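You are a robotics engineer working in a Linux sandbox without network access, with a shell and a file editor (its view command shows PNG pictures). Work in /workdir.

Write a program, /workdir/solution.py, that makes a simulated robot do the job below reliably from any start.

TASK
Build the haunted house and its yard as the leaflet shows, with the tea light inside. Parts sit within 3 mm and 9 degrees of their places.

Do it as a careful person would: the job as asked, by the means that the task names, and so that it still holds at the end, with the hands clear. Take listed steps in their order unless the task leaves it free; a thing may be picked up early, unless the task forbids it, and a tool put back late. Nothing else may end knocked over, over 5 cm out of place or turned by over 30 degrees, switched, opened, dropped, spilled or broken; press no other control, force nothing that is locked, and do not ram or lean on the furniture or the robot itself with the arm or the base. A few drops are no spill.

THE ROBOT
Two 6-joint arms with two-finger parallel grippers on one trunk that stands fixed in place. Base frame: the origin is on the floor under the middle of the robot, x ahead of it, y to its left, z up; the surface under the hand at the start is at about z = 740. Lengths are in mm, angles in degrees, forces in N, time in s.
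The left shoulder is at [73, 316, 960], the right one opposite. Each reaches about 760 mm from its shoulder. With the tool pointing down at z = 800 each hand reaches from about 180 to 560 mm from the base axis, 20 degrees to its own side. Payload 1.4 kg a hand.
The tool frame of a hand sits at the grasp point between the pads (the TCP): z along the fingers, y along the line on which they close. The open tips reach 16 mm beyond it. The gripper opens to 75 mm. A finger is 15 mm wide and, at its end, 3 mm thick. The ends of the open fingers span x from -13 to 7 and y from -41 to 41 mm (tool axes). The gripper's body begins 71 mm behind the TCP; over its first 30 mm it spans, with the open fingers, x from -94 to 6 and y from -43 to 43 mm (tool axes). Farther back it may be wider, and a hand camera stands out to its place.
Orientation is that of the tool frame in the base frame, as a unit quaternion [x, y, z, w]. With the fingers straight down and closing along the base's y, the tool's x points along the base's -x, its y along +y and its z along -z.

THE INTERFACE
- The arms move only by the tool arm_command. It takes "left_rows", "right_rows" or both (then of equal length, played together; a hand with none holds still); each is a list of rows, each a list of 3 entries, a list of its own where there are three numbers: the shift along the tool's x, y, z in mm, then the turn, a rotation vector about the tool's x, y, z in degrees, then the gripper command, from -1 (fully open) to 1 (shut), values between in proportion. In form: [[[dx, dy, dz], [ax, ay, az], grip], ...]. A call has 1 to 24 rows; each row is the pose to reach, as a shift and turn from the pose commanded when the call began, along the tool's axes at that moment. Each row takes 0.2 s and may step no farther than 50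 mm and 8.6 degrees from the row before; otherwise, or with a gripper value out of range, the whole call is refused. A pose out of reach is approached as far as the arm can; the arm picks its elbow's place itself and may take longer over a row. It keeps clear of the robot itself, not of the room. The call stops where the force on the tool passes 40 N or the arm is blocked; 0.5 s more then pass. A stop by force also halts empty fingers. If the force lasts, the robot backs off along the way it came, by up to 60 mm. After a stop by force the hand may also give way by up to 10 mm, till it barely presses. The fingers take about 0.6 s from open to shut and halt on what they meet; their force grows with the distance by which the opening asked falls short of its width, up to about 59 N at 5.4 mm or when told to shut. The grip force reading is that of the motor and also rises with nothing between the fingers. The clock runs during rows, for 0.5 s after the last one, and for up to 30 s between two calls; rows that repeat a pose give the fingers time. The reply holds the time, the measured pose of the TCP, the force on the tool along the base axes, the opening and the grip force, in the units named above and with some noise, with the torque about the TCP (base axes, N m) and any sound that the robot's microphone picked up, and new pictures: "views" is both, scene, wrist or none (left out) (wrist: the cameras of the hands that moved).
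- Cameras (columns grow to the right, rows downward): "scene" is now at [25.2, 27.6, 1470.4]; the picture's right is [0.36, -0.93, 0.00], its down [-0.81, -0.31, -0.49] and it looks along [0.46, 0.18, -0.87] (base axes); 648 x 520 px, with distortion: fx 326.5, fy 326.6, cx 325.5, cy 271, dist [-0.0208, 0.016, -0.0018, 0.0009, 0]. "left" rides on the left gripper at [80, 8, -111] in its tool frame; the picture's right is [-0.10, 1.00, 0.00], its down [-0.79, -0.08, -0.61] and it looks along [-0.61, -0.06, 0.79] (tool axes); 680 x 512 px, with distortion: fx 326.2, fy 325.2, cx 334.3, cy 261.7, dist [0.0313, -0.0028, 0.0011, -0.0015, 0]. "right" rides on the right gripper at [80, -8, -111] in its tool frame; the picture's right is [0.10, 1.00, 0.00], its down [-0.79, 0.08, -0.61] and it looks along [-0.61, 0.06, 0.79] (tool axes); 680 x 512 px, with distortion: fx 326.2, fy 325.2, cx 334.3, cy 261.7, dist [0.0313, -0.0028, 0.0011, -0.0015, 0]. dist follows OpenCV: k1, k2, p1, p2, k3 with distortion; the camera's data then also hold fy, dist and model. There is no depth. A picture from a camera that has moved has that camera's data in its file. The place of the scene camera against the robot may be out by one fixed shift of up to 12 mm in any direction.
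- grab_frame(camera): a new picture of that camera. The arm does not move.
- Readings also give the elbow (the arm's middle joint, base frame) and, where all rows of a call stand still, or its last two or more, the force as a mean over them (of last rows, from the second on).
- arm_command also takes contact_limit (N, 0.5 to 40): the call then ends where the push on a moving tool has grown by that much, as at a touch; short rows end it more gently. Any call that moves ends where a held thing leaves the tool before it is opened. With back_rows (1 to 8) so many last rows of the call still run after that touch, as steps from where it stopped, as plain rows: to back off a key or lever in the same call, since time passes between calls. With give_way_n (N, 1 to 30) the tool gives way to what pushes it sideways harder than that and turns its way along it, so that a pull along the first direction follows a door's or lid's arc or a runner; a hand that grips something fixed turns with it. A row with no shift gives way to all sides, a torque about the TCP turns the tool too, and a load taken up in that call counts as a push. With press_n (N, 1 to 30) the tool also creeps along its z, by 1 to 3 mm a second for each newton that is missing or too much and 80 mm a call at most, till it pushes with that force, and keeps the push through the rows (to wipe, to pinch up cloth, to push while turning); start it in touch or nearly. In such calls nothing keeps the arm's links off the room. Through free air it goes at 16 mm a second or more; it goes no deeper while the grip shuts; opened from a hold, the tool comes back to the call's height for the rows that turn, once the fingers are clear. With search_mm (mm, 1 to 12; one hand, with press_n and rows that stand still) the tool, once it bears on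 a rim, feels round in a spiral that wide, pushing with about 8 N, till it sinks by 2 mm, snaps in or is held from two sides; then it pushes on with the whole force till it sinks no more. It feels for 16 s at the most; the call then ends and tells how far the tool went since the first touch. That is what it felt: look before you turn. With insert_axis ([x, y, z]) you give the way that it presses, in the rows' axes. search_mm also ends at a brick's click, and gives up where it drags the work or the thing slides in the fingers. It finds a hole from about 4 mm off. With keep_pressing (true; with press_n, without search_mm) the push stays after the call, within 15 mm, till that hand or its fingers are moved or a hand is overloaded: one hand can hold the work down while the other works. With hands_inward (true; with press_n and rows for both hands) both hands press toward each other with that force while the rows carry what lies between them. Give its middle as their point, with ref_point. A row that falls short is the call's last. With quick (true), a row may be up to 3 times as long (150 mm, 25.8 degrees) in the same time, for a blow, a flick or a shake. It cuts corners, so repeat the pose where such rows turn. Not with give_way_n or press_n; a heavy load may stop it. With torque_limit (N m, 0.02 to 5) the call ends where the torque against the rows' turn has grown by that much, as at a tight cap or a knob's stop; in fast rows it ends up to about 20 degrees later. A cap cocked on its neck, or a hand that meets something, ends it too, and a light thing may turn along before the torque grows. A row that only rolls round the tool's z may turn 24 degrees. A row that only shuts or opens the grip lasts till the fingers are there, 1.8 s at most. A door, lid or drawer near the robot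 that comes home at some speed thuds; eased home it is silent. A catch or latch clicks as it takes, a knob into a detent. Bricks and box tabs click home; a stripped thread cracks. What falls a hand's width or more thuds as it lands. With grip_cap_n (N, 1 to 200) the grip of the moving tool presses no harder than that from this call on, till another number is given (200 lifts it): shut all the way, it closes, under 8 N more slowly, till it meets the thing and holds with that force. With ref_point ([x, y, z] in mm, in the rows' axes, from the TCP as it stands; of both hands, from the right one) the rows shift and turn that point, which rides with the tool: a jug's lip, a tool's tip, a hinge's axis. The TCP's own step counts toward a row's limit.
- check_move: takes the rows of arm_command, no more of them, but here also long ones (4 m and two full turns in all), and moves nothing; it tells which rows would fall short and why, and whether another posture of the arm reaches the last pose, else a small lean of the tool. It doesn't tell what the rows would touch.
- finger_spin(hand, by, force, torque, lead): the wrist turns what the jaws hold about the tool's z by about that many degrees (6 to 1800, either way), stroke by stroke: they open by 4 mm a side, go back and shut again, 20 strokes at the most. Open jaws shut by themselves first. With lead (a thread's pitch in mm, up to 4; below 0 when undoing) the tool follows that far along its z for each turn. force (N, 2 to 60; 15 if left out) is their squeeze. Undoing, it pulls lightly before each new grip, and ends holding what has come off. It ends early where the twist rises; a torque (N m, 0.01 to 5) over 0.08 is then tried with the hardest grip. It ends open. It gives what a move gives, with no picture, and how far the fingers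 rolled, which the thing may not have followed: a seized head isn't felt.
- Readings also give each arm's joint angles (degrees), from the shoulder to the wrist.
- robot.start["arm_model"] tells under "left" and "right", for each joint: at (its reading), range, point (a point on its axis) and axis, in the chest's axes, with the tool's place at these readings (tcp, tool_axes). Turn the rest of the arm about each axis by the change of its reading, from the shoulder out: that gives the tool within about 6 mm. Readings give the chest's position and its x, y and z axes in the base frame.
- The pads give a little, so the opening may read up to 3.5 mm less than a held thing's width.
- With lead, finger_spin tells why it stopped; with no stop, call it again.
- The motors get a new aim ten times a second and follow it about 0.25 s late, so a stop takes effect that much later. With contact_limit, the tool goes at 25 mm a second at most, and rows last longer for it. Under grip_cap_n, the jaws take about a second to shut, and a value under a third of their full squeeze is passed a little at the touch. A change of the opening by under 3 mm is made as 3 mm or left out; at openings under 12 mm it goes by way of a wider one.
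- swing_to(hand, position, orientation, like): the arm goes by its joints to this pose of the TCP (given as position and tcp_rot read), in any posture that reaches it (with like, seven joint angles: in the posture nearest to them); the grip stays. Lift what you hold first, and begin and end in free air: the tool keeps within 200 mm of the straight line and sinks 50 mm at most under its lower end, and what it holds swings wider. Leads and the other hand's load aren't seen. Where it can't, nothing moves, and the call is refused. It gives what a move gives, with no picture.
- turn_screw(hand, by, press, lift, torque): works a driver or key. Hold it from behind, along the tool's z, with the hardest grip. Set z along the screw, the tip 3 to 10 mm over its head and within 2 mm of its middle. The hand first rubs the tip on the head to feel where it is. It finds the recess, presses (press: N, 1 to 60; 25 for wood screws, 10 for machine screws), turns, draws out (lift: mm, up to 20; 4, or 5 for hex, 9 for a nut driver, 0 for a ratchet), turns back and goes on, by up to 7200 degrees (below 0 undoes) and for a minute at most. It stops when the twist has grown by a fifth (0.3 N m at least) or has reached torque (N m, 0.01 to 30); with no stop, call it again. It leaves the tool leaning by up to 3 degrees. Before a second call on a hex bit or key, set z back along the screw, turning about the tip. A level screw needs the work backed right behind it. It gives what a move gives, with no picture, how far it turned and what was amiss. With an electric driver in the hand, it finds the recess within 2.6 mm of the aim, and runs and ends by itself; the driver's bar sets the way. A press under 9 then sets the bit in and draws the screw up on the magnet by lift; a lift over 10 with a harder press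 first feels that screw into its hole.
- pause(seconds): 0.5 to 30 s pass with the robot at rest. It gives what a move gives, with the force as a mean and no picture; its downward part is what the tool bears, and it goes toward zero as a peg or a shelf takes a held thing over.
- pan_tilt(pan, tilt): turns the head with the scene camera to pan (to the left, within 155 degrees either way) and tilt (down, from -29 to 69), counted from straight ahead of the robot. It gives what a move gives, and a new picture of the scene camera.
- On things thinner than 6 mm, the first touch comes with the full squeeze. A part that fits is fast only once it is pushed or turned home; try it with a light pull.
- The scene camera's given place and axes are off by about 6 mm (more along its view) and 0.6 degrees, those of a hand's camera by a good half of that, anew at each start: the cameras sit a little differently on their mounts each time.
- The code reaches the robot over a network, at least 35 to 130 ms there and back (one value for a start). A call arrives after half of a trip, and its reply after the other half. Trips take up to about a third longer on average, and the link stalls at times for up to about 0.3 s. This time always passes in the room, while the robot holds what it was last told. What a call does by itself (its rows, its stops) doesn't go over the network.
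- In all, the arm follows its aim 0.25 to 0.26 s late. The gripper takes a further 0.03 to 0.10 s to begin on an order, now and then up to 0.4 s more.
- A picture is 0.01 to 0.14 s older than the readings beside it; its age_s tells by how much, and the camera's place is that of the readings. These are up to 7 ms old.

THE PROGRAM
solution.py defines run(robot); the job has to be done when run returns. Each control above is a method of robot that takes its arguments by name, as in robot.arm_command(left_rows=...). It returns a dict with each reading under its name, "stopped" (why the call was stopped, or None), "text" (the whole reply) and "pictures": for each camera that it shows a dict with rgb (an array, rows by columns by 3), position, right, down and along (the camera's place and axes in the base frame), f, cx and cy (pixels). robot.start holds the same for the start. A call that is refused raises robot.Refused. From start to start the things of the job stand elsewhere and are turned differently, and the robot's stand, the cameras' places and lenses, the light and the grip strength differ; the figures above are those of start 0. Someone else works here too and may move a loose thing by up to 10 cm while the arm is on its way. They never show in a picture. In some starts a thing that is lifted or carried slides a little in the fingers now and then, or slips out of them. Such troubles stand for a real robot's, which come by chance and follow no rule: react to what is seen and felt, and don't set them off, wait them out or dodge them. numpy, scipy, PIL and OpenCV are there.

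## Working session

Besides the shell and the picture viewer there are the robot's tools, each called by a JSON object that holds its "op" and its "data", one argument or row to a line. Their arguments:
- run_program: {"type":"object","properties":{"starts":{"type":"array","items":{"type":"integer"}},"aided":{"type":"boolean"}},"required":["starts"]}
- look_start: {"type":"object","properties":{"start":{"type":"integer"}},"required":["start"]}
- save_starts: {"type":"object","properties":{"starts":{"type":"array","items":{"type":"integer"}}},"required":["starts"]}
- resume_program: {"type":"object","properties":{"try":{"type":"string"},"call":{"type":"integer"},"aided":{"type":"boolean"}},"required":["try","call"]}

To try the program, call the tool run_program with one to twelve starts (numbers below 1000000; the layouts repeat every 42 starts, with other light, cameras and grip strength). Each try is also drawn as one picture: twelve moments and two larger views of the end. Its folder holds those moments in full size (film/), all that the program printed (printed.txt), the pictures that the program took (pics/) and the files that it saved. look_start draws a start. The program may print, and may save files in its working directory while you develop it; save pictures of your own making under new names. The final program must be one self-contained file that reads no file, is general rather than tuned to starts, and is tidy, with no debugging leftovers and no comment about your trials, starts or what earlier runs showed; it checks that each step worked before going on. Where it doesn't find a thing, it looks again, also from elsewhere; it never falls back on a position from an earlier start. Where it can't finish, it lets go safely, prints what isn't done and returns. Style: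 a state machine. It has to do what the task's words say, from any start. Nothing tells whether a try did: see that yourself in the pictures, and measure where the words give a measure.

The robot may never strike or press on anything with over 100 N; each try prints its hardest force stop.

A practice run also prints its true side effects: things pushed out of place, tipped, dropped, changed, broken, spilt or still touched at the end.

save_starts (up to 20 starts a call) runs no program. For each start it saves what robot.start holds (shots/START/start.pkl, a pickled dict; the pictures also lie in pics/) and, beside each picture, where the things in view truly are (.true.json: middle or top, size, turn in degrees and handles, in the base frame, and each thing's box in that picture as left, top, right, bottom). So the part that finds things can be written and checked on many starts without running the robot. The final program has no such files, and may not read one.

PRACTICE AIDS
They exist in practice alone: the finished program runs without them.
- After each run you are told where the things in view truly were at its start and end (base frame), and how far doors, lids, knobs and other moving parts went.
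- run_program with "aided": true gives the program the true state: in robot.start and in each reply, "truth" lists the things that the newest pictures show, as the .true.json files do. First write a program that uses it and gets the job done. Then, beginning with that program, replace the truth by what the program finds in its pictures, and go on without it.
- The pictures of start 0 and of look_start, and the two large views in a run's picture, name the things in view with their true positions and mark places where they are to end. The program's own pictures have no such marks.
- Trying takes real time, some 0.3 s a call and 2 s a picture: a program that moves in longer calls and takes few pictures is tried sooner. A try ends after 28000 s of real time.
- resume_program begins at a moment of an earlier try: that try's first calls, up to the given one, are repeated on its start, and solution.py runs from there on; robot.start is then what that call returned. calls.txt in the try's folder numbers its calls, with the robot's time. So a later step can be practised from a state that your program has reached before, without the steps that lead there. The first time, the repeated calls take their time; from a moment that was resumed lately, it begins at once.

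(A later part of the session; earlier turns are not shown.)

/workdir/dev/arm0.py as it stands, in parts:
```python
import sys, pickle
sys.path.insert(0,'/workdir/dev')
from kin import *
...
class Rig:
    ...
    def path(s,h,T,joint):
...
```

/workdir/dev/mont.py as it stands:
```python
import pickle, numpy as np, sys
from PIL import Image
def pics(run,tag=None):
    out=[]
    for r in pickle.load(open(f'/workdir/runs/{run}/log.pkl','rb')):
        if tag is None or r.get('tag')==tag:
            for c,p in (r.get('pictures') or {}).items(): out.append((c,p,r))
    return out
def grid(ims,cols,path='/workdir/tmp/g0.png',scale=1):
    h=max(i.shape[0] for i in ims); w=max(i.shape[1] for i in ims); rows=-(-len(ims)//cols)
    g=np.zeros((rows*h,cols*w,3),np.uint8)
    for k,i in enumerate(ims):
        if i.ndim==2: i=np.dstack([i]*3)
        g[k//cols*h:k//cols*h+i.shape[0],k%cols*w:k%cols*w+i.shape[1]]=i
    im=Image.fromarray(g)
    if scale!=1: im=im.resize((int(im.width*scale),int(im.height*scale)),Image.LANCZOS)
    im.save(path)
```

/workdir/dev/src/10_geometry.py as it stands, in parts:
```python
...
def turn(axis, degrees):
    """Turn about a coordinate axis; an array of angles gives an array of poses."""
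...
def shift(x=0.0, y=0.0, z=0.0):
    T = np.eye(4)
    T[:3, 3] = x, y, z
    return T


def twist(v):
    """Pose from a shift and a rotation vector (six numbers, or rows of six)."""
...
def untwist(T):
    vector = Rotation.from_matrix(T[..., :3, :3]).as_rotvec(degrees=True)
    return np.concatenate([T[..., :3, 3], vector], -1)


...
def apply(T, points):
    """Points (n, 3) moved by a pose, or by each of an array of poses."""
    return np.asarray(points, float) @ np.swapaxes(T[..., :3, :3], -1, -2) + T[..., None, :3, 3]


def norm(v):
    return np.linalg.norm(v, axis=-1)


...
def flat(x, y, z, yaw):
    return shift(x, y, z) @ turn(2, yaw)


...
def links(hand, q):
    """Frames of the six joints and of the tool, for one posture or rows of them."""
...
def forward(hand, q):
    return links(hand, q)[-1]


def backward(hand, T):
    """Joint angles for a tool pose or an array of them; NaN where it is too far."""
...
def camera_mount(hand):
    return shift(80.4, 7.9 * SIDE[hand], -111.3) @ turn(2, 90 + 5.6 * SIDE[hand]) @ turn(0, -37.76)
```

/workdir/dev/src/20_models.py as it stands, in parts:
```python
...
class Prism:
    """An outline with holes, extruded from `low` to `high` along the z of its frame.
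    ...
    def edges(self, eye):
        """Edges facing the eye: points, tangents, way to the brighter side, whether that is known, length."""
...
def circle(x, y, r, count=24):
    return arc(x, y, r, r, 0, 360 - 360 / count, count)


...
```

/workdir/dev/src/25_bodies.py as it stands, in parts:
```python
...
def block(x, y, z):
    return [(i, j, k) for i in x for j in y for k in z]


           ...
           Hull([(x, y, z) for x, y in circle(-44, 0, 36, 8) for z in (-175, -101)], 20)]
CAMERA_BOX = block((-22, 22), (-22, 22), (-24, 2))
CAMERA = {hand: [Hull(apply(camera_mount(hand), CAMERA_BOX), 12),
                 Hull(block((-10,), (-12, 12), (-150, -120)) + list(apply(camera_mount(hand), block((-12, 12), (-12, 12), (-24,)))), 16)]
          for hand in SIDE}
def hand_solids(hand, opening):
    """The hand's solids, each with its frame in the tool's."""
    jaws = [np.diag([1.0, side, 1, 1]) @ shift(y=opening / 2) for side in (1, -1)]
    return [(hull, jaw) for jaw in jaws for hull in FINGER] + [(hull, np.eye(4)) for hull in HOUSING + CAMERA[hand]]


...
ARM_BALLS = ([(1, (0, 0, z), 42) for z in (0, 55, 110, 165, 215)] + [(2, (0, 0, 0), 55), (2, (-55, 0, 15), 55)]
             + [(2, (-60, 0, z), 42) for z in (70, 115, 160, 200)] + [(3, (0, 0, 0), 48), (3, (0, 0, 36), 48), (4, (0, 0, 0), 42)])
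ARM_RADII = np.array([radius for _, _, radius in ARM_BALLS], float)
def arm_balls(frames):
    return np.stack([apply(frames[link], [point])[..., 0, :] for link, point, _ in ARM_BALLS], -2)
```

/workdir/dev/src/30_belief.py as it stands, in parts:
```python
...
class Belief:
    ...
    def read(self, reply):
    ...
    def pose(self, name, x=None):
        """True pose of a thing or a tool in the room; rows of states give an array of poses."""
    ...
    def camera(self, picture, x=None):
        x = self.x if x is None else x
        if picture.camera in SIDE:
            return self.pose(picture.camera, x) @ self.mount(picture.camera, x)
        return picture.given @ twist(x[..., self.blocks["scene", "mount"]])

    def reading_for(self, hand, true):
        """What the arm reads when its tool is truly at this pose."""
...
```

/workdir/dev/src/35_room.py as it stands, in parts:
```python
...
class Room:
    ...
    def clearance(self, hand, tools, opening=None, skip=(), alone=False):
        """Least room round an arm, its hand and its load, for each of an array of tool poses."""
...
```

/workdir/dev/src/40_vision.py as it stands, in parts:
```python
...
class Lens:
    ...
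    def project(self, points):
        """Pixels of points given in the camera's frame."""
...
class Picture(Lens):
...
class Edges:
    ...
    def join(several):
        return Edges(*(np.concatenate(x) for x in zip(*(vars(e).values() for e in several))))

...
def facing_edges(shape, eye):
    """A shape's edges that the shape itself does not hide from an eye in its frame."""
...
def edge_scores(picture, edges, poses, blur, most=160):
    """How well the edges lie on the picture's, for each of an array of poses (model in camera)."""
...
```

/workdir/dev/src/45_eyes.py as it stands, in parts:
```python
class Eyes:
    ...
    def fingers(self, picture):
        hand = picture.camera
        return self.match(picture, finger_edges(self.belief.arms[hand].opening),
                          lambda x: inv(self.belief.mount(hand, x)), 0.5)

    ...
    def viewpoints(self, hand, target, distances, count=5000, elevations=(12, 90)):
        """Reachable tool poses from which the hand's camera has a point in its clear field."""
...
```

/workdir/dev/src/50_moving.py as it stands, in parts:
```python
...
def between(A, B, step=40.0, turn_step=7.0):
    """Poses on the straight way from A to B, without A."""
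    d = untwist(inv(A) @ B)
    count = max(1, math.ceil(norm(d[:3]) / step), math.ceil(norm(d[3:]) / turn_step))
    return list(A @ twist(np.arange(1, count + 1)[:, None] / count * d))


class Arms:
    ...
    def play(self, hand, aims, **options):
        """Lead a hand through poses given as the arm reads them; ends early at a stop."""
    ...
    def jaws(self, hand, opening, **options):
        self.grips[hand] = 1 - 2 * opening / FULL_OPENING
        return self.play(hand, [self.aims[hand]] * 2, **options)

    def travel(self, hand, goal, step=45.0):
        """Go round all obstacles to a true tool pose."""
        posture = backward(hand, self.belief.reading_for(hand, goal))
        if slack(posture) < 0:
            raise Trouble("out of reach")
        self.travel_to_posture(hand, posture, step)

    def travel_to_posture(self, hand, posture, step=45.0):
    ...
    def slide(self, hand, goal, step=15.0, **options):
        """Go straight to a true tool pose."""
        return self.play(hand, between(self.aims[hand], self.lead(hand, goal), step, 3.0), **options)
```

```bash
cd /workdir/dev; cat > src/28_kit.py <<'EOF'
# --------------------------------------------------------------------------
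# The leaflet
# --------------------------------------------------------------------------

RACK_DEPTH, RECESS_DEPTH = 8.0, 8.0
STOCK = {  # where the plates stand in the two racks
    "left rack": {"door gable": (-66, 105, 0), "window gable": (70, 105, 0), "forked tree": (-58, 20, 0),
                  "tall tree": (62, 20, 0), "left wall": (-66, -55, 0), "right wall": (70, -55, 0),
                  "ridge": (-52, -120, 180), "bat": (82, -120, 0)},
    "right rack": {"left gravestone": (-108, 33.5, 0), "ghost": (-38, 33.5, 0), "right gravestone": (27, 33.5, 0),
                   "pumpkin": (95, 33.5, 0), "left fence": (-63, 103.5, 0), "right fence": (57, 103.5, 0)},
}


@dataclass
class Step:
    name: str
    place: np.ndarray  # in the base's frame
    stroke: float  # from where the piece first meets its mates to its place
    mates: tuple = ("base",)


def roof_place(yaw):
    return flat(*HOUSE, 118, yaw) @ turn(1, ROOF_SLOPE) @ shift(x=40.3)


WALLS, GABLES = ("left wall", "right wall"), ("door gable", "window gable")
STEPS = [
    Step("tea light", flat(*HOUSE, -RECESS_DEPTH, 0), RECESS_DEPTH),
    Step("left wall", flat(-77, 42, -TAB, 90), TAB),
    Step("right wall", flat(7, 42, -TAB, 90), TAB),
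    Step("window gable", flat(-35, 84, -TAB, 0), 70, WALLS + ("base",)),
    Step("door gable", flat(-35, 0, -TAB, 0), 70, WALLS + ("base",)),
    Step("ridge", flat(-35, 32, 92.2, -90), 22.8, GABLES),
    Step("left roof board", roof_place(180), 6.5, GABLES),
    Step("right roof board", roof_place(0), 6.5, GABLES),
    Step("bat", flat(-35, -20, 107.6, 0), 23.6, ("ridge",)),
    Step("forked tree", flat(74, 55, -TAB, 0), TAB),
    Step("tall tree", flat(74, 55, 0, 90), 57.3, ("forked tree", "base")),
    Step("pumpkin", flat(22, -58, -TAB, 0), TAB),
    Step("ghost", flat(-85, -52, -TAB, 0), TAB),
    Step("left gravestone", flat(48, -18, -TAB, 0), TAB),
    Step("right gravestone", flat(92, -18, -TAB, 0), TAB),
    Step("left fence", flat(-70, -96, -TAB, 0), TAB),
    Step("right fence", flat(70, -96, -TAB, 0), TAB),
]
EOF
cat > build.sh <<'EOF'
#!/bin/bash
# concatenates the sources into core.py
cd /workdir/dev
python - <<'PY'
import glob,re
parts=[open(f).read().strip('\n') for f in sorted(glob.glob('src/*.py'))]
open('core.py','w').write('\n\n\n'.join(parts)+'\n')
PY
EOF
chmod +x build.sh; ./build.sh
cat > load.py <<'EOF'
import glob, sys, pickle, time
sys.path.insert(0,'/workdir/dev')
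from core import *
import core
np.set_printoptions(precision=2,suppress=True,linewidth=170)
from mont import *
def draw(pic,T,edges,im=None,k=2,col=(0,255,0)):
    if im is None: im=cv2.resize(np.uint8(np.clip(pic.rgb,0,255)),None,fx=k,fy=k,interpolation=cv2.INTER_CUBIC)
    px=pic.project(apply(T,edges.points))
    for (u,v),kn in zip(px,edges.known):
        u,v=int(round((u+.5)*k-.5)),int(round((v+.5)*k-.5))
        if 0<=u<im.shape[1]-1 and 0<=v<im.shape[0]-1: im[v:v+k,u:u+k]=col if kn else (0,200,255)
    return im
def orth(pic,T,x0,x1,y0,y1,res,z=0,tick=10):
    X,Y=np.meshgrid(np.arange(x0,x1+1e-6,res),np.arange(y1,y0-1e-6,-res))
    uv=pic.project(apply(T,np.c_[X.ravel(),Y.ravel(),np.full(X.size,z)])).reshape(X.shape+(2,)).astype(np.float32)
    im=np.uint8(np.clip(cv2.remap(pic.rgb,uv[...,0],uv[...,1],cv2.INTER_CUBIC),0,255))
    if tick:
        for x in range(int(np.ceil(x0/tick))*tick,int(x1)+1,tick): im[::5,min(int(round((x-x0)/res)),im.shape[1]-1)]=(255,0,0) if x==0 else (0,160,255)
        for y in range(int(np.ceil(y0/tick))*tick,int(y1)+1,tick): im[min(int(round((y1-y)/res)),im.shape[0]-1),::5]=(255,0,0) if y==0 else (0,160,255)
    return im
def true_frames(t):
    """rack and base poses from a truth list"""
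    by=lambda n:[np.array(x['centre'][:2]) for x in t if x['name']==n]
    out={'base':flat(*t[0]['centre'][:2],752,t[0]['yaw'])}
    names={'left rack':[('left wall',1),('right wall',2),('window gable',3),('door gable',4),('ridge',5),('bat',6),('forked tree',7),('tall tree',8)],
           'right rack':[('left gravestone',9),('right gravestone',10),('ghost',11),('pumpkin',12),('left fence',13),('right fence',14)]}
    for r,l in names.items():
        a=np.array([complex(*STOCK[r][n][:2]) for n,i in l]); b=np.array([complex(*t[i]['centre'][:2]) for n,i in l])
        w=((a-a.mean()).conj()*(b-b.mean())).sum(); w/=abs(w); o=b.mean()-w*a.mean()
        out[r]=flat(o.real,o.imag,752,math.degrees(np.angle(w)))
    x=t[15]; out['roof']=flat(*x['centre'][:2],753,x['yaw'])@shift(-4.9)
    return out
def true_start(k):
    import json
    return json.load(open(f'/workdir/shots/{k}/pics/000_scene.true.json'))['things']
EOF
cat > harness.py <<'EOF'
"""development only: counts calls, logs fits, saves checkpoints"""
from load import *
class Counted:
    def __init__(s,robot,n=0): s._r=robot; s.n=n; s.start=robot.start; s.Refused=robot.Refused; s.last=robot.start; s.log=[]
    def __getattr__(s,k):
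        f=getattr(s._r,k)
        def g(*a,**kw):
            r=f(*a,**kw); s.n+=1; s.last=r
            if 'truth' in r: s.truth=r['truth']
            s.log.append((s.n,k,kw,{a:b for a,b in r.items() if a not in('pictures','text')}))
            return r
        return g
def save(obj,name):
    class P(pickle.Pickler):
        def persistent_id(s,o): return 'robot' if isinstance(o,Counted) else None
    P(open(name,'wb')).dump(obj)
def restore(name,robot):
    class U(pickle.Unpickler):
        def persistent_load(s,p): return robot
    return U(open(name,'rb')).load()
VERBOSE=[True]
_match=Eyes.match; _thing=Eyes.thing; _take=Eyes.take
def take(self,camera,*a,**k):
    p=_take(self,camera,*a,**k); p.n=self.robot.n; return p
def thing(self,picture,name,*a,**k):
    self.label=name
    try: return _thing(self,picture,name,*a,**k)
    finally: self.label='fingers'
def match(self,picture,edges,relation,*a,**k):
    T0=relation(self.belief.x); t=time.time()
    f=_match(self,picture,edges,relation,*a,**k)
    n=getattr(picture,'n',0); label=getattr(self,'label','fingers')
    if f is None:
        if VERBOSE[0]: print(f'    [{n} {picture.camera}] {label}: not in view')
        return f
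    if VERBOSE[0]: print(f'    [{n} {picture.camera}] {label}: {"ok" if f.found else "NO"} sh {f.share:.2f} am {f.amount:.0f} su {f.surprise:.0f} d',untwist(inv(T0)@f.pose).round(1))
    picture.im=draw(picture,f.pose,edges,getattr(picture,'im',None),2,(0,255,0) if f.found else (255,0,0))
    cv2.imwrite(f'fit_{n:04d}.jpg',picture.im[...,::-1],[cv2.IMWRITE_JPEG_QUALITY,85])
    return f
Eyes.match,Eyes.thing,Eyes.take=match,thing,take
EOF
cat > ../solution.py <<'EOF'
import sys; sys.path.insert(0,'/workdir/dev')
from harness import *
PARK=np.array([-45,-10,100,70,90,0.])
def look(A,E,hand,target,dist,pref=None,elev=(35,90),margin=25):
    B=A.belief; tools,views,qs=E.viewpoints(hand,target,dist,elevations=elev)
    cost=norm(qs-B.arms[hand].joints)*0.02 if pref is None else pref(tools,views,qs)
    o=np.argsort(cost)[:60]; room=Room(B); ok=o[room.clearance(hand,tools[o])>margin]
    A.travel(hand,tools[ok[0]]); return E.take(hand)
def run(robot):
    R=Counted(robot); B=Belief(); rng=np.random.default_rng(0); A=Arms(R,B,rng); E=Eyes(R,B,rng)
    F=true_frames(robot.start['truth'])
    for n in ('base','left rack','right rack'): B.put(n,None,F[n],[1,1,.1,.05,.05,.5])
    for r in STOCK:
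        for n,(x,y,yaw) in STOCK[r].items(): B.put(n,r,flat(x,y,-RACK_DEPTH,yaw),[.7,.2,.2,.5,.2,.2])
    for h in SIDE: A.travel_to_posture(h,PARK)
    for h in SIDE:
        for k in range(6):
            want=rng.uniform([-60,0,40,-30,40,-90],[60,70,130,80,140,90])
            p=look(A,E,h,F['base'][:3,3],(260,330),lambda t,v,q:norm((q-want)*(0,1,1,1,1,1)),(45,90))
            if k<2: E.fingers(p)
            E.thing(p,'base')
            for r in STOCK: E.thing(p,r,True)
        A.travel_to_posture(h,PARK)
    save((B,A,E,R.n),'ck_cal.pkl'); print('cal',R.n)
    out=[]
    for xy,d in (((315,-345,770),(150,190)),):
        for az in (0,120,240):
            p=look(A,E,'right',xy,d,lambda t,v,q:-(v[:,0,2]*math.cos(az*math.pi/180)+v[:,1,2]*math.sin(az*math.pi/180)),(35,60))
            E.thing(p,'right rack',True); out.append(('tea',p.n,p.camera,R.last['pictures'][p.camera],B.camera(p),{h:B.pose(h) for h in SIDE},75))
    A.travel_to_posture('right',PARK)
    for yaw,pitch in ((0,0),(-100,0),(80,0),(-40,-55)):
        T=flat(430,90,850,yaw)@turn(1,pitch)@DOWN
        if pitch: T=flat(430,0,900,yaw)@turn(1,pitch)@DOWN
        A.travel('left',T); A.jaws('left',20)
        p=look(A,E,'right',apply(T,[(-10,0,-70)])[0],(260,300),lambda t,v,q:-v[:,1,2]*3+abs(q[:,5])/100,(5,30))
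        E.thing(p,'base'); out.append(('hand',p.n,p.camera,R.last['pictures'][p.camera],B.camera(p),{h:B.pose(h) for h in SIDE},B.arms['left'].opening))
        A.travel_to_posture('right',PARK)
    pickle.dump(out,open('out.pkl','wb'))
EOF
```

```text
(no output)
```

{"op": "run_program", "data": {
  "starts": [4],
  "aided": true
}}

```text
start 4: the program crashed; ended at 122 s after 50 calls; force stops 0; side effects: none; picture: runs/010_start4/film.png
truly, at the start (base frame, mm): yard base middle [425.0, 60.0, 746.0], turned -90.0 degrees; side wall middle [318.0, 399.0, 783.0], turned -88.0 degrees; side wall middle [322.0, 263.0, 783.0], turned -88.0 degrees; window gable middle [481.0, 268.0, 805.0], turned -88.0 degrees; door gable middle [478.0, 404.0, 805.0], turned -88.0 degrees; chimney ridge middle [253.0, 384.0, 775.0], turned -88.0 degrees; bat cutout middle [257.0, 249.0, 765.0], turned -88.0 degrees; forked tree middle [393.0, 393.0, 800.0], turned -88.0 degrees; tall tree middle [396.0, 273.0, 805.0], turned -88.0 degrees; gravestone cutout middle [395.0, -101.0, 768.0], turned -87.0 degrees; gravestone cutout middle [402.0, -236.0, 768.0], turned -87.0 degrees; ghost cutout middle [399.0, -171.0, 777.0], turned -87.0 degrees; yard pumpkin middle [406.0, -304.0, 770.0], turned -87.0 degrees; picket fence middle [467.0, -143.0, 767.0], turned -87.0 degrees; picket fence middle [474.0, -262.0, 767.0], turned -87.0 degrees; roof board middle [242.0, -114.0, 763.0], turned -56.0 degrees
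truly, at the end (base frame, mm): yard base middle [425.0, 60.0, 746.0], turned -90.0 degrees; side wall middle [318.0, 399.0, 783.0], turned -88.0 degrees; side wall middle [322.0, 263.0, 783.0], turned -88.0 degrees; window gable middle [481.0, 268.0, 805.0], turned -88.0 degrees; door gable middle [478.0, 404.0, 805.0], turned -88.0 degrees; chimney ridge middle [253.0, 384.0, 775.0], turned -88.0 degrees; bat cutout middle [257.0, 249.0, 765.0], turned -88.0 degrees; forked tree middle [393.0, 393.0, 800.0], turned -88.0 degrees; tall tree middle [396.0, 273.0, 805.0], turned -88.0 degrees; gravestone cutout middle [395.0, -101.0, 768.0], turned -87.0 degrees; gravestone cutout middle [402.0, -236.0, 768.0], turned -87.0 degrees; ghost cutout middle [399.0, -171.0, 777.0], turned -87.0 degrees; yard pumpkin middle [406.0, -304.0, 770.0], turned -87.0 degrees; picket fence middle [467.0, -143.0, 767.0], turned -87.0 degrees; picket fence middle [474.0, -262.0, 767.0], turned -87.0 degrees; roof board middle [242.0, -114.0, 763.0], turned -56.0 degrees
]
    [17 right] base: ok sh 0.93 am 519 su 8 d [-20.6  -6.7  12.1   0.8   3.6   0.7]
    [17 right] left rack: ok sh 0.82 am 432 su 1 d [ 0.1 -0.5  0.3 -0.   0.1  0.1]
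    [17 right] right rack: ok sh 0.67 am 42 su 36 d [-1.5  0.3 -0.8  0.1  0.1  0.2]
    [19 right] fingers: ok sh 0.75 am 71 su 0 d [ 0.  -0.   0.2 -0.  -0.1 -0. ]
    [19 right] base: ok sh 0.94 am 469 su 17 d [3.5 4.2 0.2 0.9 0.4 0.1]
    [19 right] left rack: ok sh 0.79 am 783 su 1 d [-0.1 -0.4  0.5 -0.   0.1  0.1]
    [19 right] right rack: NO sh 0.30 am 48 su 1 d [ 0.   0.3  0.1 -0.  -0.   0. ]
    [21 right] base: ok sh 0.84 am 450 su 3 d [-0.4 -0.8 -0.4  0.   0.1  0.2]
    [21 right] left rack: ok sh 0.76 am 171 su 6 d [ 0.4 -0.3 -0.8 -0.  -0.1 -0.1]
    [21 right] right rack: ok sh 0.82 am 129 su 3 d [-0.  -0.5 -0.   0.   0.  -0.1]
    [23 right] base: ok sh 0.97 am 471 su 3 d [-1.   0.6  0.2  0.1  0.3  0.2]
    [23 right] left rack: ok sh 0.81 am 609 su 2 d [-0.2  0.2  0.4 -0.1  0.1 -0. ]
    [23 right] right rack: not in view
    [25 right] base: ok sh 0.84 am 513 su 13 d [-0.5 -1.8  0.7 -0.   0.1 -0.1]
    [25 right] left rack: ok sh 0.94 am 148 su 1 d [ 0.1  0.1 -0.3 -0.  -0.1 -0. ]
    [25 right] right rack: ok sh 1.00 am 36 su 6 d [-0.5 -0.1 -0.7  0.1  0.1 -0.1]
    [27 right] base: ok sh 0.96 am 520 su 2 d [-0.2 -0.   0.4  0.1  0.1  0.2]
    [27 right] left rack: ok sh 0.94 am 371 su 2 d [-0.1  0.4  0.3 -0.   0.  -0. ]
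    [27 right] right rack: NO sh 0.42 am 93 su 1 d [ 0.1  0.3 -0.  -0.   0.   0. ]
cal 29
    [31 right] right rack: ok sh 0.72 am 438 su 10 d [-0.6 -4.4 -1.3 -0.1 -0.3  0.3]
    [33 right] right rack: ok sh 0.75 am 251 su 11 d [-2.3 -1.3  2.5 -0.1  0.4 -0.3]
    [36 right] right rack: ok sh 0.70 am 92 su 2 d [ 0.3 -0.3  0.3 -0.2 -0.  -0.1]
    [41 right] base: ok sh 0.90 am 235 su 6 d [ 1.6  1.5 -1.6  0.2 -0.2 -0.1]
    [46 right] base: ok sh 0.84 am 34 su 1 d [ 0.6 -0.4 -0.7 -0.1 -0.1 -0. ]
Traceback (most recent call last):
  File "solution.py", line 35, in run
    p=look(A,E,'right',apply(T,[(-10,0,-70)])[0],(260,300),lambda t,v,q:-v[:,1,2]*3+abs(q[:,5])/100,(5,30))
  File "solution.py", line 8, in look
    A.travel(hand,tools[ok[0]]); return E.take(hand)
                        ~~^^^
IndexError: index 0 is out of bounds for axis 0 with size 0
```

```bash
cd /workdir/dev; cat > show.py <<'EOF'
import sys,cv2,glob,numpy as np
from mont import grid
run=sorted(glob.glob(f'/workdir/runs/{sys.argv[1]}*'))[-1]
ims=[]
for a in sys.argv[2:]:
    if a.startswith('s='): continue
    n,*crop=a.split(':')
    im=cv2.imread(f'{run}/fit_{int(n):04d}.jpg')[...,::-1]
    if crop:
        x,y,w=map(int,crop[0].split(',')); im=cv2.resize(im[y:y+w*3//4,x:x+w],(800,600),interpolation=cv2.INTER_AREA if w>800 else cv2.INTER_CUBIC)
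    else: im=cv2.resize(im,(800,600),interpolation=cv2.INTER_AREA)
    ims.append(im)
s=[float(a[2:]) for a in sys.argv if a.startswith('s=')]
grid(ims,2 if len(ims)<5 and len(ims)>1 else min(3,len(ims)),scale=s[0] if s else (1 if len(ims)<5 else 0.7))
EOF
python show.py 010 31 33 41 46; ls ../runs/010_start4/pics | tail -5
```

```text
047_right.png
054_right.json
054_right.png
060_right.json
060_right.png
```

View /workdir/tmp/g0.png

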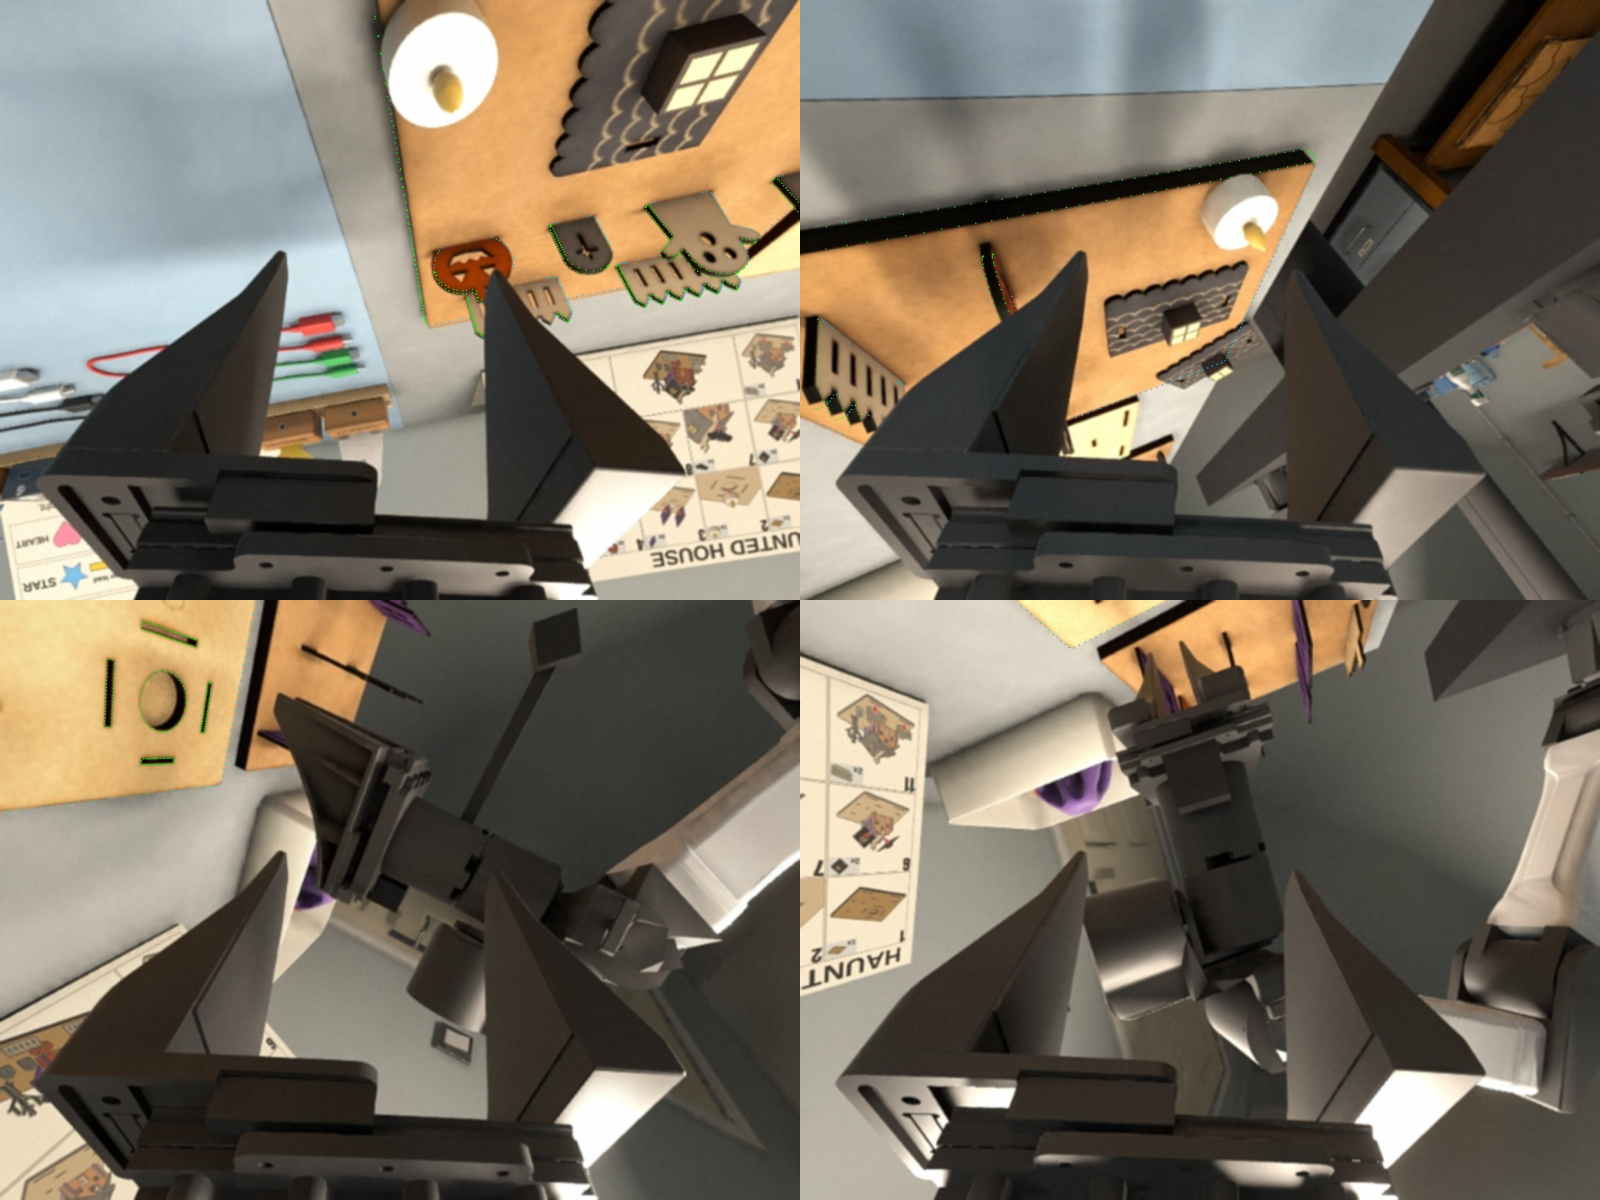

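```bash
cd /workdir/dev; cat > m9.py <<'EOF'
from load import *
def rd(r,h):
    T=shift(*r[h+'_position']); T[:3,:3]=Rotation.from_quat(r[h+'_tcp_rot']).as_matrix(); return T
def jac(h,q):
    T=forward(h,q); Ts=forward(h,q+0.01*np.eye(6))
    return np.c_[(Ts[:,:3,3]-T[:3,3])/1000, Rotation.from_matrix(Ts[:,:3,:3]@T[:3,:3].T).as_rotvec()].T/np.radians(0.01)
for run in ('008_start4','008_start6','008_start13','009_start6'):
  for h in SIDE:
    X=[];Y=[]
    for r in pickle.load(open(f'../runs/{run}/log.pkl','rb')):
        if r.get('hand')!=h or 'cmd' not in r or h+'_mean force' not in r or r['tag'] not in ('cal','flat','roof'): continue
        qc=backward(h,r['cmd'][h]); q=backward(h,rd(r,h))
        tau=jac(h,q).T@np.r_[r[h+'_contact_force'],r[h+'_moment']]
        if abs(qc-q).max()<3: X.append(np.radians(qc-q)); Y.append(tau)
    X,Y=np.array(X),np.array(Y)
    if len(X)>8: print(run,h,len(X),'K',-(X*Y).sum(0)/(X*X).sum(0),'corr',np.array([np.corrcoef(X[:,j],Y[:,j])[0,1] for j in range(6)]),'lag',np.degrees(np.median(abs(X),0)),'mean',np.degrees(X.mean(0)))
EOF
python m9.py
```

```text
008_start4 left 22 K [ 39.35 -36.54  56.82 -64.59   2.77   4.9 ] corr [-0.34  0.76 -0.7   0.69 -0.23 -0.22] lag [0.11 0.41 0.35 0.24 0.28 0.21] mean [-0.01  0.19 -0.39  0.2  -0.08 -0.01]
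008_start4 right 22 K [ 38.72 -15.56  99.96 -79.31  -3.95  11.01] corr [-0.45  0.23 -0.51  0.47  0.23 -0.63] lag [0.17 0.32 0.14 0.16 0.27 0.26] mean [ 0.05  0.01  0.02 -0.03  0.01 -0.01]
008_start6 left 15 K [ -7.79 -47.74  82.19 -82.02   4.55   7.7 ] corr [ 0.12  0.81 -0.77  0.77 -0.31 -0.45] lag [0.14 0.48 0.48 0.45 0.33 0.37] mean [-0.01 -0.02  0.02 -0.04 -0.    0.01]
008_start6 right 22 K [ 48.51 -29.6   63.48 -54.52  -2.07   9.18] corr [-0.41  0.67 -0.48  0.43  0.13 -0.45] lag [0.17 0.38 0.34 0.25 0.3  0.29] mean [ 0.03 -0.13  0.12 -0.12 -0.05 -0.05]
008_start13 left 22 K [ 17.09 -15.93  57.16 -37.66  -3.22   7.45] corr [-0.23  0.48 -0.54  0.44  0.25 -0.45] lag [0.11 0.41 0.32 0.38 0.3  0.26] mean [ 0.   -0.17  0.18 -0.17  0.02  0.  ]
008_start13 right 22 K [ 37.45 -25.6   57.43 -60.5    3.14  16.32] corr [-0.31  0.29 -0.44  0.47 -0.18 -0.62] lag [0.12 0.38 0.34 0.23 0.29 0.29] mean [ 0.02  0.07 -0.08  0.04  0.1   0.13]
```

```bash
cd /workdir/dev; cat > exp.py <<'EOF'
from harness import *
PARK=np.array([-45,-10,100,70,90,0.])
def look(A,E,hand,target,dist,pref=None,elev=(35,90),margin=25):
    B=A.belief; tools,views,qs=E.viewpoints(hand,target,dist,elevations=elev)
    cost=norm(qs-B.arms[hand].joints)*0.02 if pref is None else pref(tools,views,qs)
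    o=np.argsort(cost)[:120]; room=Room(B); ok=o[room.clearance(hand,tools[o])>margin]
    A.travel(hand,tools[ok[0]]); return E.take(hand)
def resume(robot,run,name):
    R=Counted(robot); B,A,E,n=restore(glob.glob(f'/workdir/runs/{run}*/{name}.pkl')[0],R); R.n=n
    return R,B,A,E
def jac(h,q):
    T=forward(h,q); Ts=forward(h,q+0.01*np.eye(6))
    return np.c_[(Ts[:,:3,3]-T[:3,3])/1000, Rotation.from_matrix(Ts[:,:3,:3]@T[:3,:3].T).as_rotvec()].T/np.radians(0.01)
def lag(A,h): return backward(h,A.aims[h])-backward(h,A.belief.arms[h].reading)
EOF
cat > ../solution.py <<'EOF'
import sys; sys.path.insert(0,'/workdir/dev')
from exp import *
def run(robot):
    R,B,A,E=resume(robot,'010','ck_cal'); VERBOSE[0]=False
    out=[]
    for xy,d in (((305,-335,770),(150,190)),):
        for az in (0,120,240):
            p=look(A,E,'right',xy,d,lambda t,v,q:-(v[:,0,2]*math.cos(az*math.pi/180)+v[:,1,2]*math.sin(az*math.pi/180)),(35,60))
            E.thing(p,'right rack',True); out.append(('tea',p.n,p.camera,R.last['pictures'][p.camera],B.camera(p),{h:B.pose(h) for h in SIDE},75))
    A.travel_to_posture('right',PARK)
    for yaw,pitch in ((0,0),(-100,0)):
        T=flat(430,90,850,yaw)@turn(1,pitch)@DOWN
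        A.travel('left',T); A.jaws('left',20)
        p=look(A,E,'right',apply(T,[(-10,0,-50)])[0],(260,300),lambda t,v,q:-v[:,1,2]*3+abs(q[:,5])/100,(5,30))
        E.thing(p,'base'); out.append(('hand',p.n,p.camera,R.last['pictures'][p.camera],B.camera(p),{h:B.pose(h) for h in SIDE},B.arms['left'].opening))
        A.travel_to_posture('right',PARK)
    pickle.dump(out,open('out.pkl','wb'))
    h='left'; base=B.pose('base')
    # swing_to as an absolute command
    T=flat(430,90,830,-60)@DOWN
    for k in range(2):
        U=B.reading_for(h,shift(k*6,0,0)@T)
        r=R.swing_to(hand=h,position=list(map(float,U[:3,3])),orientation=list(map(float,Rotation.from_matrix(U[:3,:3]).as_quat()))); B.read(r); A.aims[h]=U
        print('swing',r['t'],lag(A,h)); r=A.play(h,[U,U]); print('  after',r['t'],lag(A,h))
    A.jaws(h,30)
    # servo test
    rng=np.random.default_rng(1)
    for k in range(3):
        G=shift(*rng.uniform(-8,8,3))@T; e=[]
        for i in range(5):
            A.slide(h,G); e.append(np.r_[B.pose(h)[:3,3]-G[:3,3]].round(1))
        print('servo',*e)
    # pressing
    spot=base@flat(-10,-45,15.5,0)@DOWN
    A.travel(h,shift(z=20)@spot); A.slide(h,shift(z=3)@spot); a0=A.aims[h]
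    for d in (3,6,10,15,20,28):
        r=A.play(h,[shift(z=-d)@a0]*4)
        q=B.arms[h].joints
        print('press',d,untwist(inv(spot)@B.pose(h)).round(1),'lag',lag(A,h),'F',r[h+'_mean force'],'tau',jac(h,q).T@np.r_[r[h+'_mean force'],r[h+'_moment']])
    a0=A.aims[h]
    for d in (5,10,20,30,45,60):
        r=A.play(h,between(A.aims[h],shift(x=-d)@a0,4)+[shift(x=-d)@a0]*3,views='scene')
        print('drag',d,(B.pose(h)[:3,3]-spot[:3,3]).round(1),'lag',lag(A,h),'F',r[h+'_mean force'],R.truth[0]['centre'],R.truth[0]['yaw'])
    A.slide(h,shift(z=40)@B.pose(h))
EOF
```

```text
(no output)
```

{"op": "resume_program", "data": {
  "try": "010_start4",
  "call": 29,
  "aided": true
}}

```text
start 4: the program ran to its end; ended at 155 s after 53 calls; force stops 0; side effects: none; picture: runs/011_start4/film.png
truly, at the start (base frame, mm): yard base middle [425.0, 60.0, 746.0], turned -90.0 degrees; side wall middle [318.0, 399.0, 783.0], turned -88.0 degrees; side wall middle [322.0, 263.0, 783.0], turned -88.0 degrees; window gable middle [481.0, 268.0, 805.0], turned -88.0 degrees; door gable middle [478.0, 404.0, 805.0], turned -88.0 degrees; chimney ridge middle [253.0, 384.0, 775.0], turned -88.0 degrees; bat cutout middle [257.0, 249.0, 765.0], turned -88.0 degrees; forked tree middle [393.0, 393.0, 800.0], turned -88.0 degrees; tall tree middle [396.0, 273.0, 805.0], turned -88.0 degrees; gravestone cutout middle [395.0, -101.0, 768.0], turned -87.0 degrees; gravestone cutout middle [402.0, -236.0, 768.0], turned -87.0 degrees; ghost cutout middle [399.0, -171.0, 777.0], turned -87.0 degrees; yard pumpkin middle [406.0, -304.0, 770.0], turned -87.0 degrees; picket fence middle [467.0, -143.0, 767.0], turned -87.0 degrees; picket fence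 middle [474.0, -262.0, 767.0], turned -87.0 degrees; roof board middle [242.0, -114.0, 763.0], turned -56.0 degrees
truly, at the end (base frame, mm): yard base middle [423.0, 60.0, 746.0], turned -90.0 degrees; side wall middle [318.0, 399.0, 783.0], turned -88.0 degrees; side wall middle [322.0, 263.0, 783.0], turned -88.0 degrees; window gable middle [481.0, 268.0, 805.0], turned -88.0 degrees; door gable middle [478.0, 404.0, 805.0], turned -88.0 degrees; chimney ridge middle [253.0, 384.0, 775.0], turned -88.0 degrees; bat cutout middle [257.0, 249.0, 765.0], turned -88.0 degrees; forked tree middle [393.0, 393.0, 800.0], turned -88.0 degrees; tall tree middle [396.0, 273.0, 805.0], turned -88.0 degrees; gravestone cutout middle [395.0, -101.0, 768.0], turned -87.0 degrees; gravestone cutout middle [402.0, -236.0, 768.0], turned -87.0 degrees; ghost cutout middle [399.0, -171.0, 777.0], turned -87.0 degrees; yard pumpkin middle [406.0, -304.0, 770.0], turned -87.0 degrees; picket fence middle [467.0, -143.0, 767.0], turned -87.0 degrees; picket fence middle [474.0, -262.0, 767.0], turned -87.0 degrees; roof board middle [242.0, -114.0, 763.0], turned -56.0 degrees
swing 114.4 [-0.15  0.43 -0.52  0.07 -0.01  0.38]
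  after 115.4 [-0.17  0.44 -0.28  0.05 -0.02  0.2 ]
swing 116.2 [-0.11  0.55 -0.65  0.4  -0.01  0.07]
  after 117.2 [-0.1   0.51 -0.52  0.31  0.11  0.17]
servo [-0.2  0.2 -1.1] [0.  0.1 0.5] [-0.6 -0.1  0. ] [ 0.4 -0.2  0.2] [-0.9  0.1 -0.2]
servo [-1.   1.2 -0.4] [-0.1  0.6 -0.6] [ 0.1  0.3 -0.8] [-0.6  0.5 -0.4] [0.5 0.5 0. ]
servo [-0.9  0.7 -0.2] [-1.4  0.9 -0.8] [-0.4  0.4 -0.1] [-0.2 -0.  -0.3] [-0.7  0.3 -0.1]
press 3 [ 0.3 -0.5  0.4  0.1  0.   0.1] lag [ 0.07  0.43  0.08 -0.15  0.1  -0.18] F [0.47, -0.27, 1.39] tau [-0.04 -0.62 -0.46 -0.09  0.04 -0.  ]
press 6 [ 0.1 -0.   2.7 -0.  -0.   0.1] lag [ 0.09  0.52  0.14 -0.18  0.11 -0.16] F [0.19, -0.05, 1.32] tau [-0.03 -0.51 -0.3   0.01  0.07 -0.01]
press 10 [ 0.1  0.2  3.1 -0.1  0.1 -0. ] lag [ 0.07  0.91  0.35 -0.78 -0.   -0.34] F [0.49, -0.21, 3.73] tau [-0.05 -1.46 -0.86  0.01  0.06 -0.02]
press 15 [-0.   0.2  3.3 -0.1  0.   0.1] lag [ 0.05  1.52  0.51 -1.54 -0.   -0.2 ] F [0.19, -0.34, 5.92] tau [ 0.   -2.21 -1.17  0.14  0.07  0.05]
press 20 [-0.1  0.2  3.6 -0.2  0.1  0.1] lag [-0.01  2.1   0.65 -2.26 -0.12 -0.25] F [-0.53, 0.21, 8.49] tau [ 0.09 -2.96 -1.26  0.47  0.11 -0.01]
press 28 [-0.   0.1  4.1 -0.2  0.1 -0. ] lag [ 0.01  3.09  0.82 -3.41 -0.12 -0.4 ] F [-1.81, 1.24, 11.05] tau [ 0.03 -3.65 -1.17  0.89  0.14  0.08]
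drag 5 [-0.7 -0.8 -3.9] lag [ 0.03  2.78  1.46 -3.34 -0.77 -0.13] F [2.04, -1.72, 11.06] [425.0, 60.0, 746.0] -90.0
drag 10 [-1.7 -1.1 -3.7] lag [ 0.15  2.73  1.63 -2.85 -1.3   0.  ] F [2.9, -1.46, 10.52] [425.0, 60.0, 746.0] -90.0
drag 20 [-2.5 -1.6 -2.9] lag [ 0.5   2.7   1.94 -1.68 -2.47  0.48] F [3.7, -1.03, 10.6] [425.0, 60.0, 746.0] -90.0
drag 30 [-3.6 -2.1 -2.4] lag [ 0.8   2.75  1.91 -0.16 -3.79  0.86] F [4.85, -0.3, 10.26] [425.0, 60.0, 746.0] -90.0
drag 45 [-5.6 -2.4 -1.6] lag [ 1.24  2.63  2.1   1.75 -5.96  1.59] F [7.29, 0.31, 9.19] [425.0, 60.0, 746.0] -90.0
drag 60 [-16.8  -6.1  -0.8] lag [ 1.14  2.7   2.24  2.42 -6.57  1.82] F [7.16, -0.15, 9.32] [424.0, 60.0, 746.0] -90.0
```

```bash
cd /workdir/dev; cat > m10.py <<'EOF'
from load import *
out=pickle.load(open('../runs/011_start4/out.pkl','rb'))
ims=[]
from scipy.spatial import ConvexHull
for tag,n,c,d,C,tools,w in out:
    p=Picture(c,d)
    if tag=='hand':
        im=cv2.resize(np.uint8(255*(d['rgb']/255.)**0.55),None,fx=2,fy=2,interpolation=cv2.INTER_CUBIC)
        for hull,fr in hand_solids('left',w):
            px=(p.project(apply(inv(C)@tools['left']@fr,hull.corners))+.5)*2-.5
            cv2.polylines(im,[np.int32(px[ConvexHull(px).vertices])],True,(0,255,0),1)
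        q=backward('left',tools['left'])
        for b,r in zip(arm_balls(links('left',q)),ARM_RADII):
            x=apply(inv(C),[b])[0]
            if x[2]>60: cv2.circle(im,tuple(map(int,p.project(x)*2)),int(2*r*p.focal[0]/x[2]),(255,255,0),1)
        ims.append(im[:800,300:1360])
grid(ims,2,scale=0.8)
EOF
python m10.py
```

```text
(no output)
```

View /workdir/tmp/g0.png

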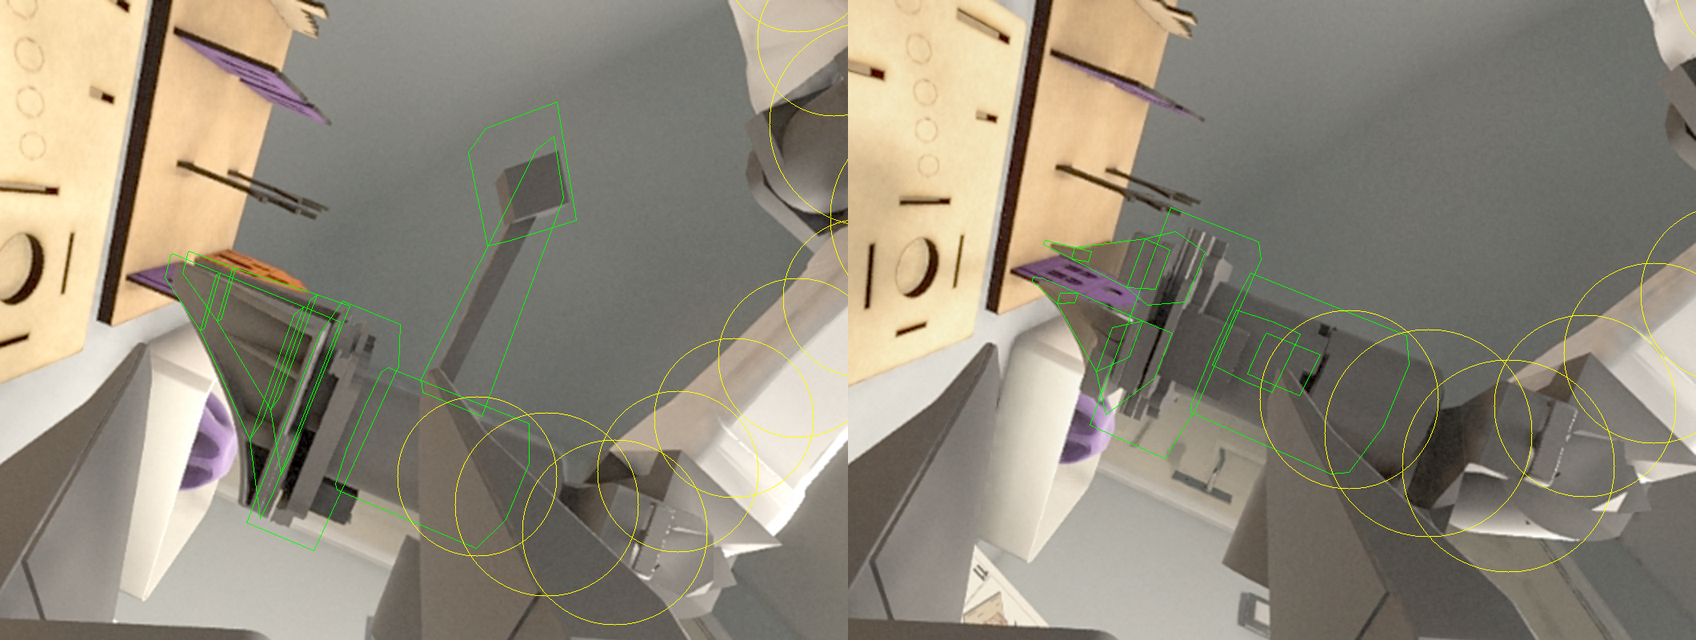

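```bash
cd /workdir/dev; python - <<'EOF'
s=open('src/25_bodies.py').read()
s=s.replace("CAMERA_BOX = block((-22, 22), (-22, 22), (-24, 2))","CAMERA_BOX = block((-15, 15), (-15, 15), (-28, 2))")
s=s.replace("block((-10,), (-12, 12), (-150, -120)) + list(apply(camera_mount(hand), block((-12, 12), (-12, 12), (-24,))))","block((-10,), (-6, 8), (-140, -124)) + list(apply(camera_mount(hand), block((-8, 8), (-8, 8), (-14,))))")
s=s.replace("(3, (0, 0, 36), 48), (4, (0, 0, 0), 42)])","(3, (0, 0, 36), 48), (3, (-58, 0, 70), 44), (4, (0, 0, 0), 42)])")
open('src/25_bodies.py','w').write(s)
EOF
./build.sh; cat > m11.py <<'EOF'
from load import *
out=pickle.load(open('../runs/011_start4/out.pkl','rb'))[:3]
P=[(Picture(c,d),C) for tag,n,c,d,C,tools,w in out]
best=[]
for z in np.arange(764,776,1.):
    X,Y=np.meshgrid(np.arange(270,320,0.5),np.arange(-360,-300,0.5)); poses=twist(np.c_[X.ravel(),Y.ravel(),np.full(X.size,z),np.zeros((X.size,3))])
    sc=0
    for p,C in P:
        e=facing_edges([Prism(circle(0,0,19,32),-1,0,'lit',burnt=False)],np.array([0,0,300.]))
        sc=sc+edge_scores(p,e,inv(C)@poses,2)
    i=sc.argmax(); best.append((sc[i],poses[i,:3,3])); print(z,sc[i].round(2),poses[i,:3,3])
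c=max(best,key=lambda b:b[0])[1]; ims=[]
for p,C in P:
    T=inv(C)@shift(c[0],c[1],752)
    e=facing_edges([Prism(circle(0,0,19,32),0,c[2]-752,'lit',burnt=False)],inv(T)[:3,3])
    im=draw(p,T,e,k=4); u,v=np.int32(p.project(T[:3,3])*4)
    for z in (25,30,37): cv2.circle(im,tuple(map(int,(p.project(apply(T,[(0,0,z)])[0])+.5)*4)),2,(255,0,0),-1)
    ims.append(im[max(v-250,0):v+300,max(u-270,0):u+270])
grid(ims,3)
EOF
python m11.py
```

```text
764.0 0.43 [ 285.  -322.5  764. ]
765.0 0.5 [ 284.5 -323.   765. ]
766.0 0.62 [ 284.5 -323.5  766. ]
767.0 0.76 [ 283.5 -324.   767. ]
768.0 0.93 [ 283. -324.  768.]
769.0 1.08 [ 282.5 -324.5  769. ]
770.0 1.38 [ 280.5 -326.5  770. ]
771.0 1.65 [ 281.  -325.5  771. ]
772.0 1.61 [ 281. -325.  772.]
773.0 1.34 [ 280.5 -325.   773. ]
774.0 0.99 [ 279.5 -325.   774. ]
775.0 0.9 [ 279.  -325.5  775. ]
```

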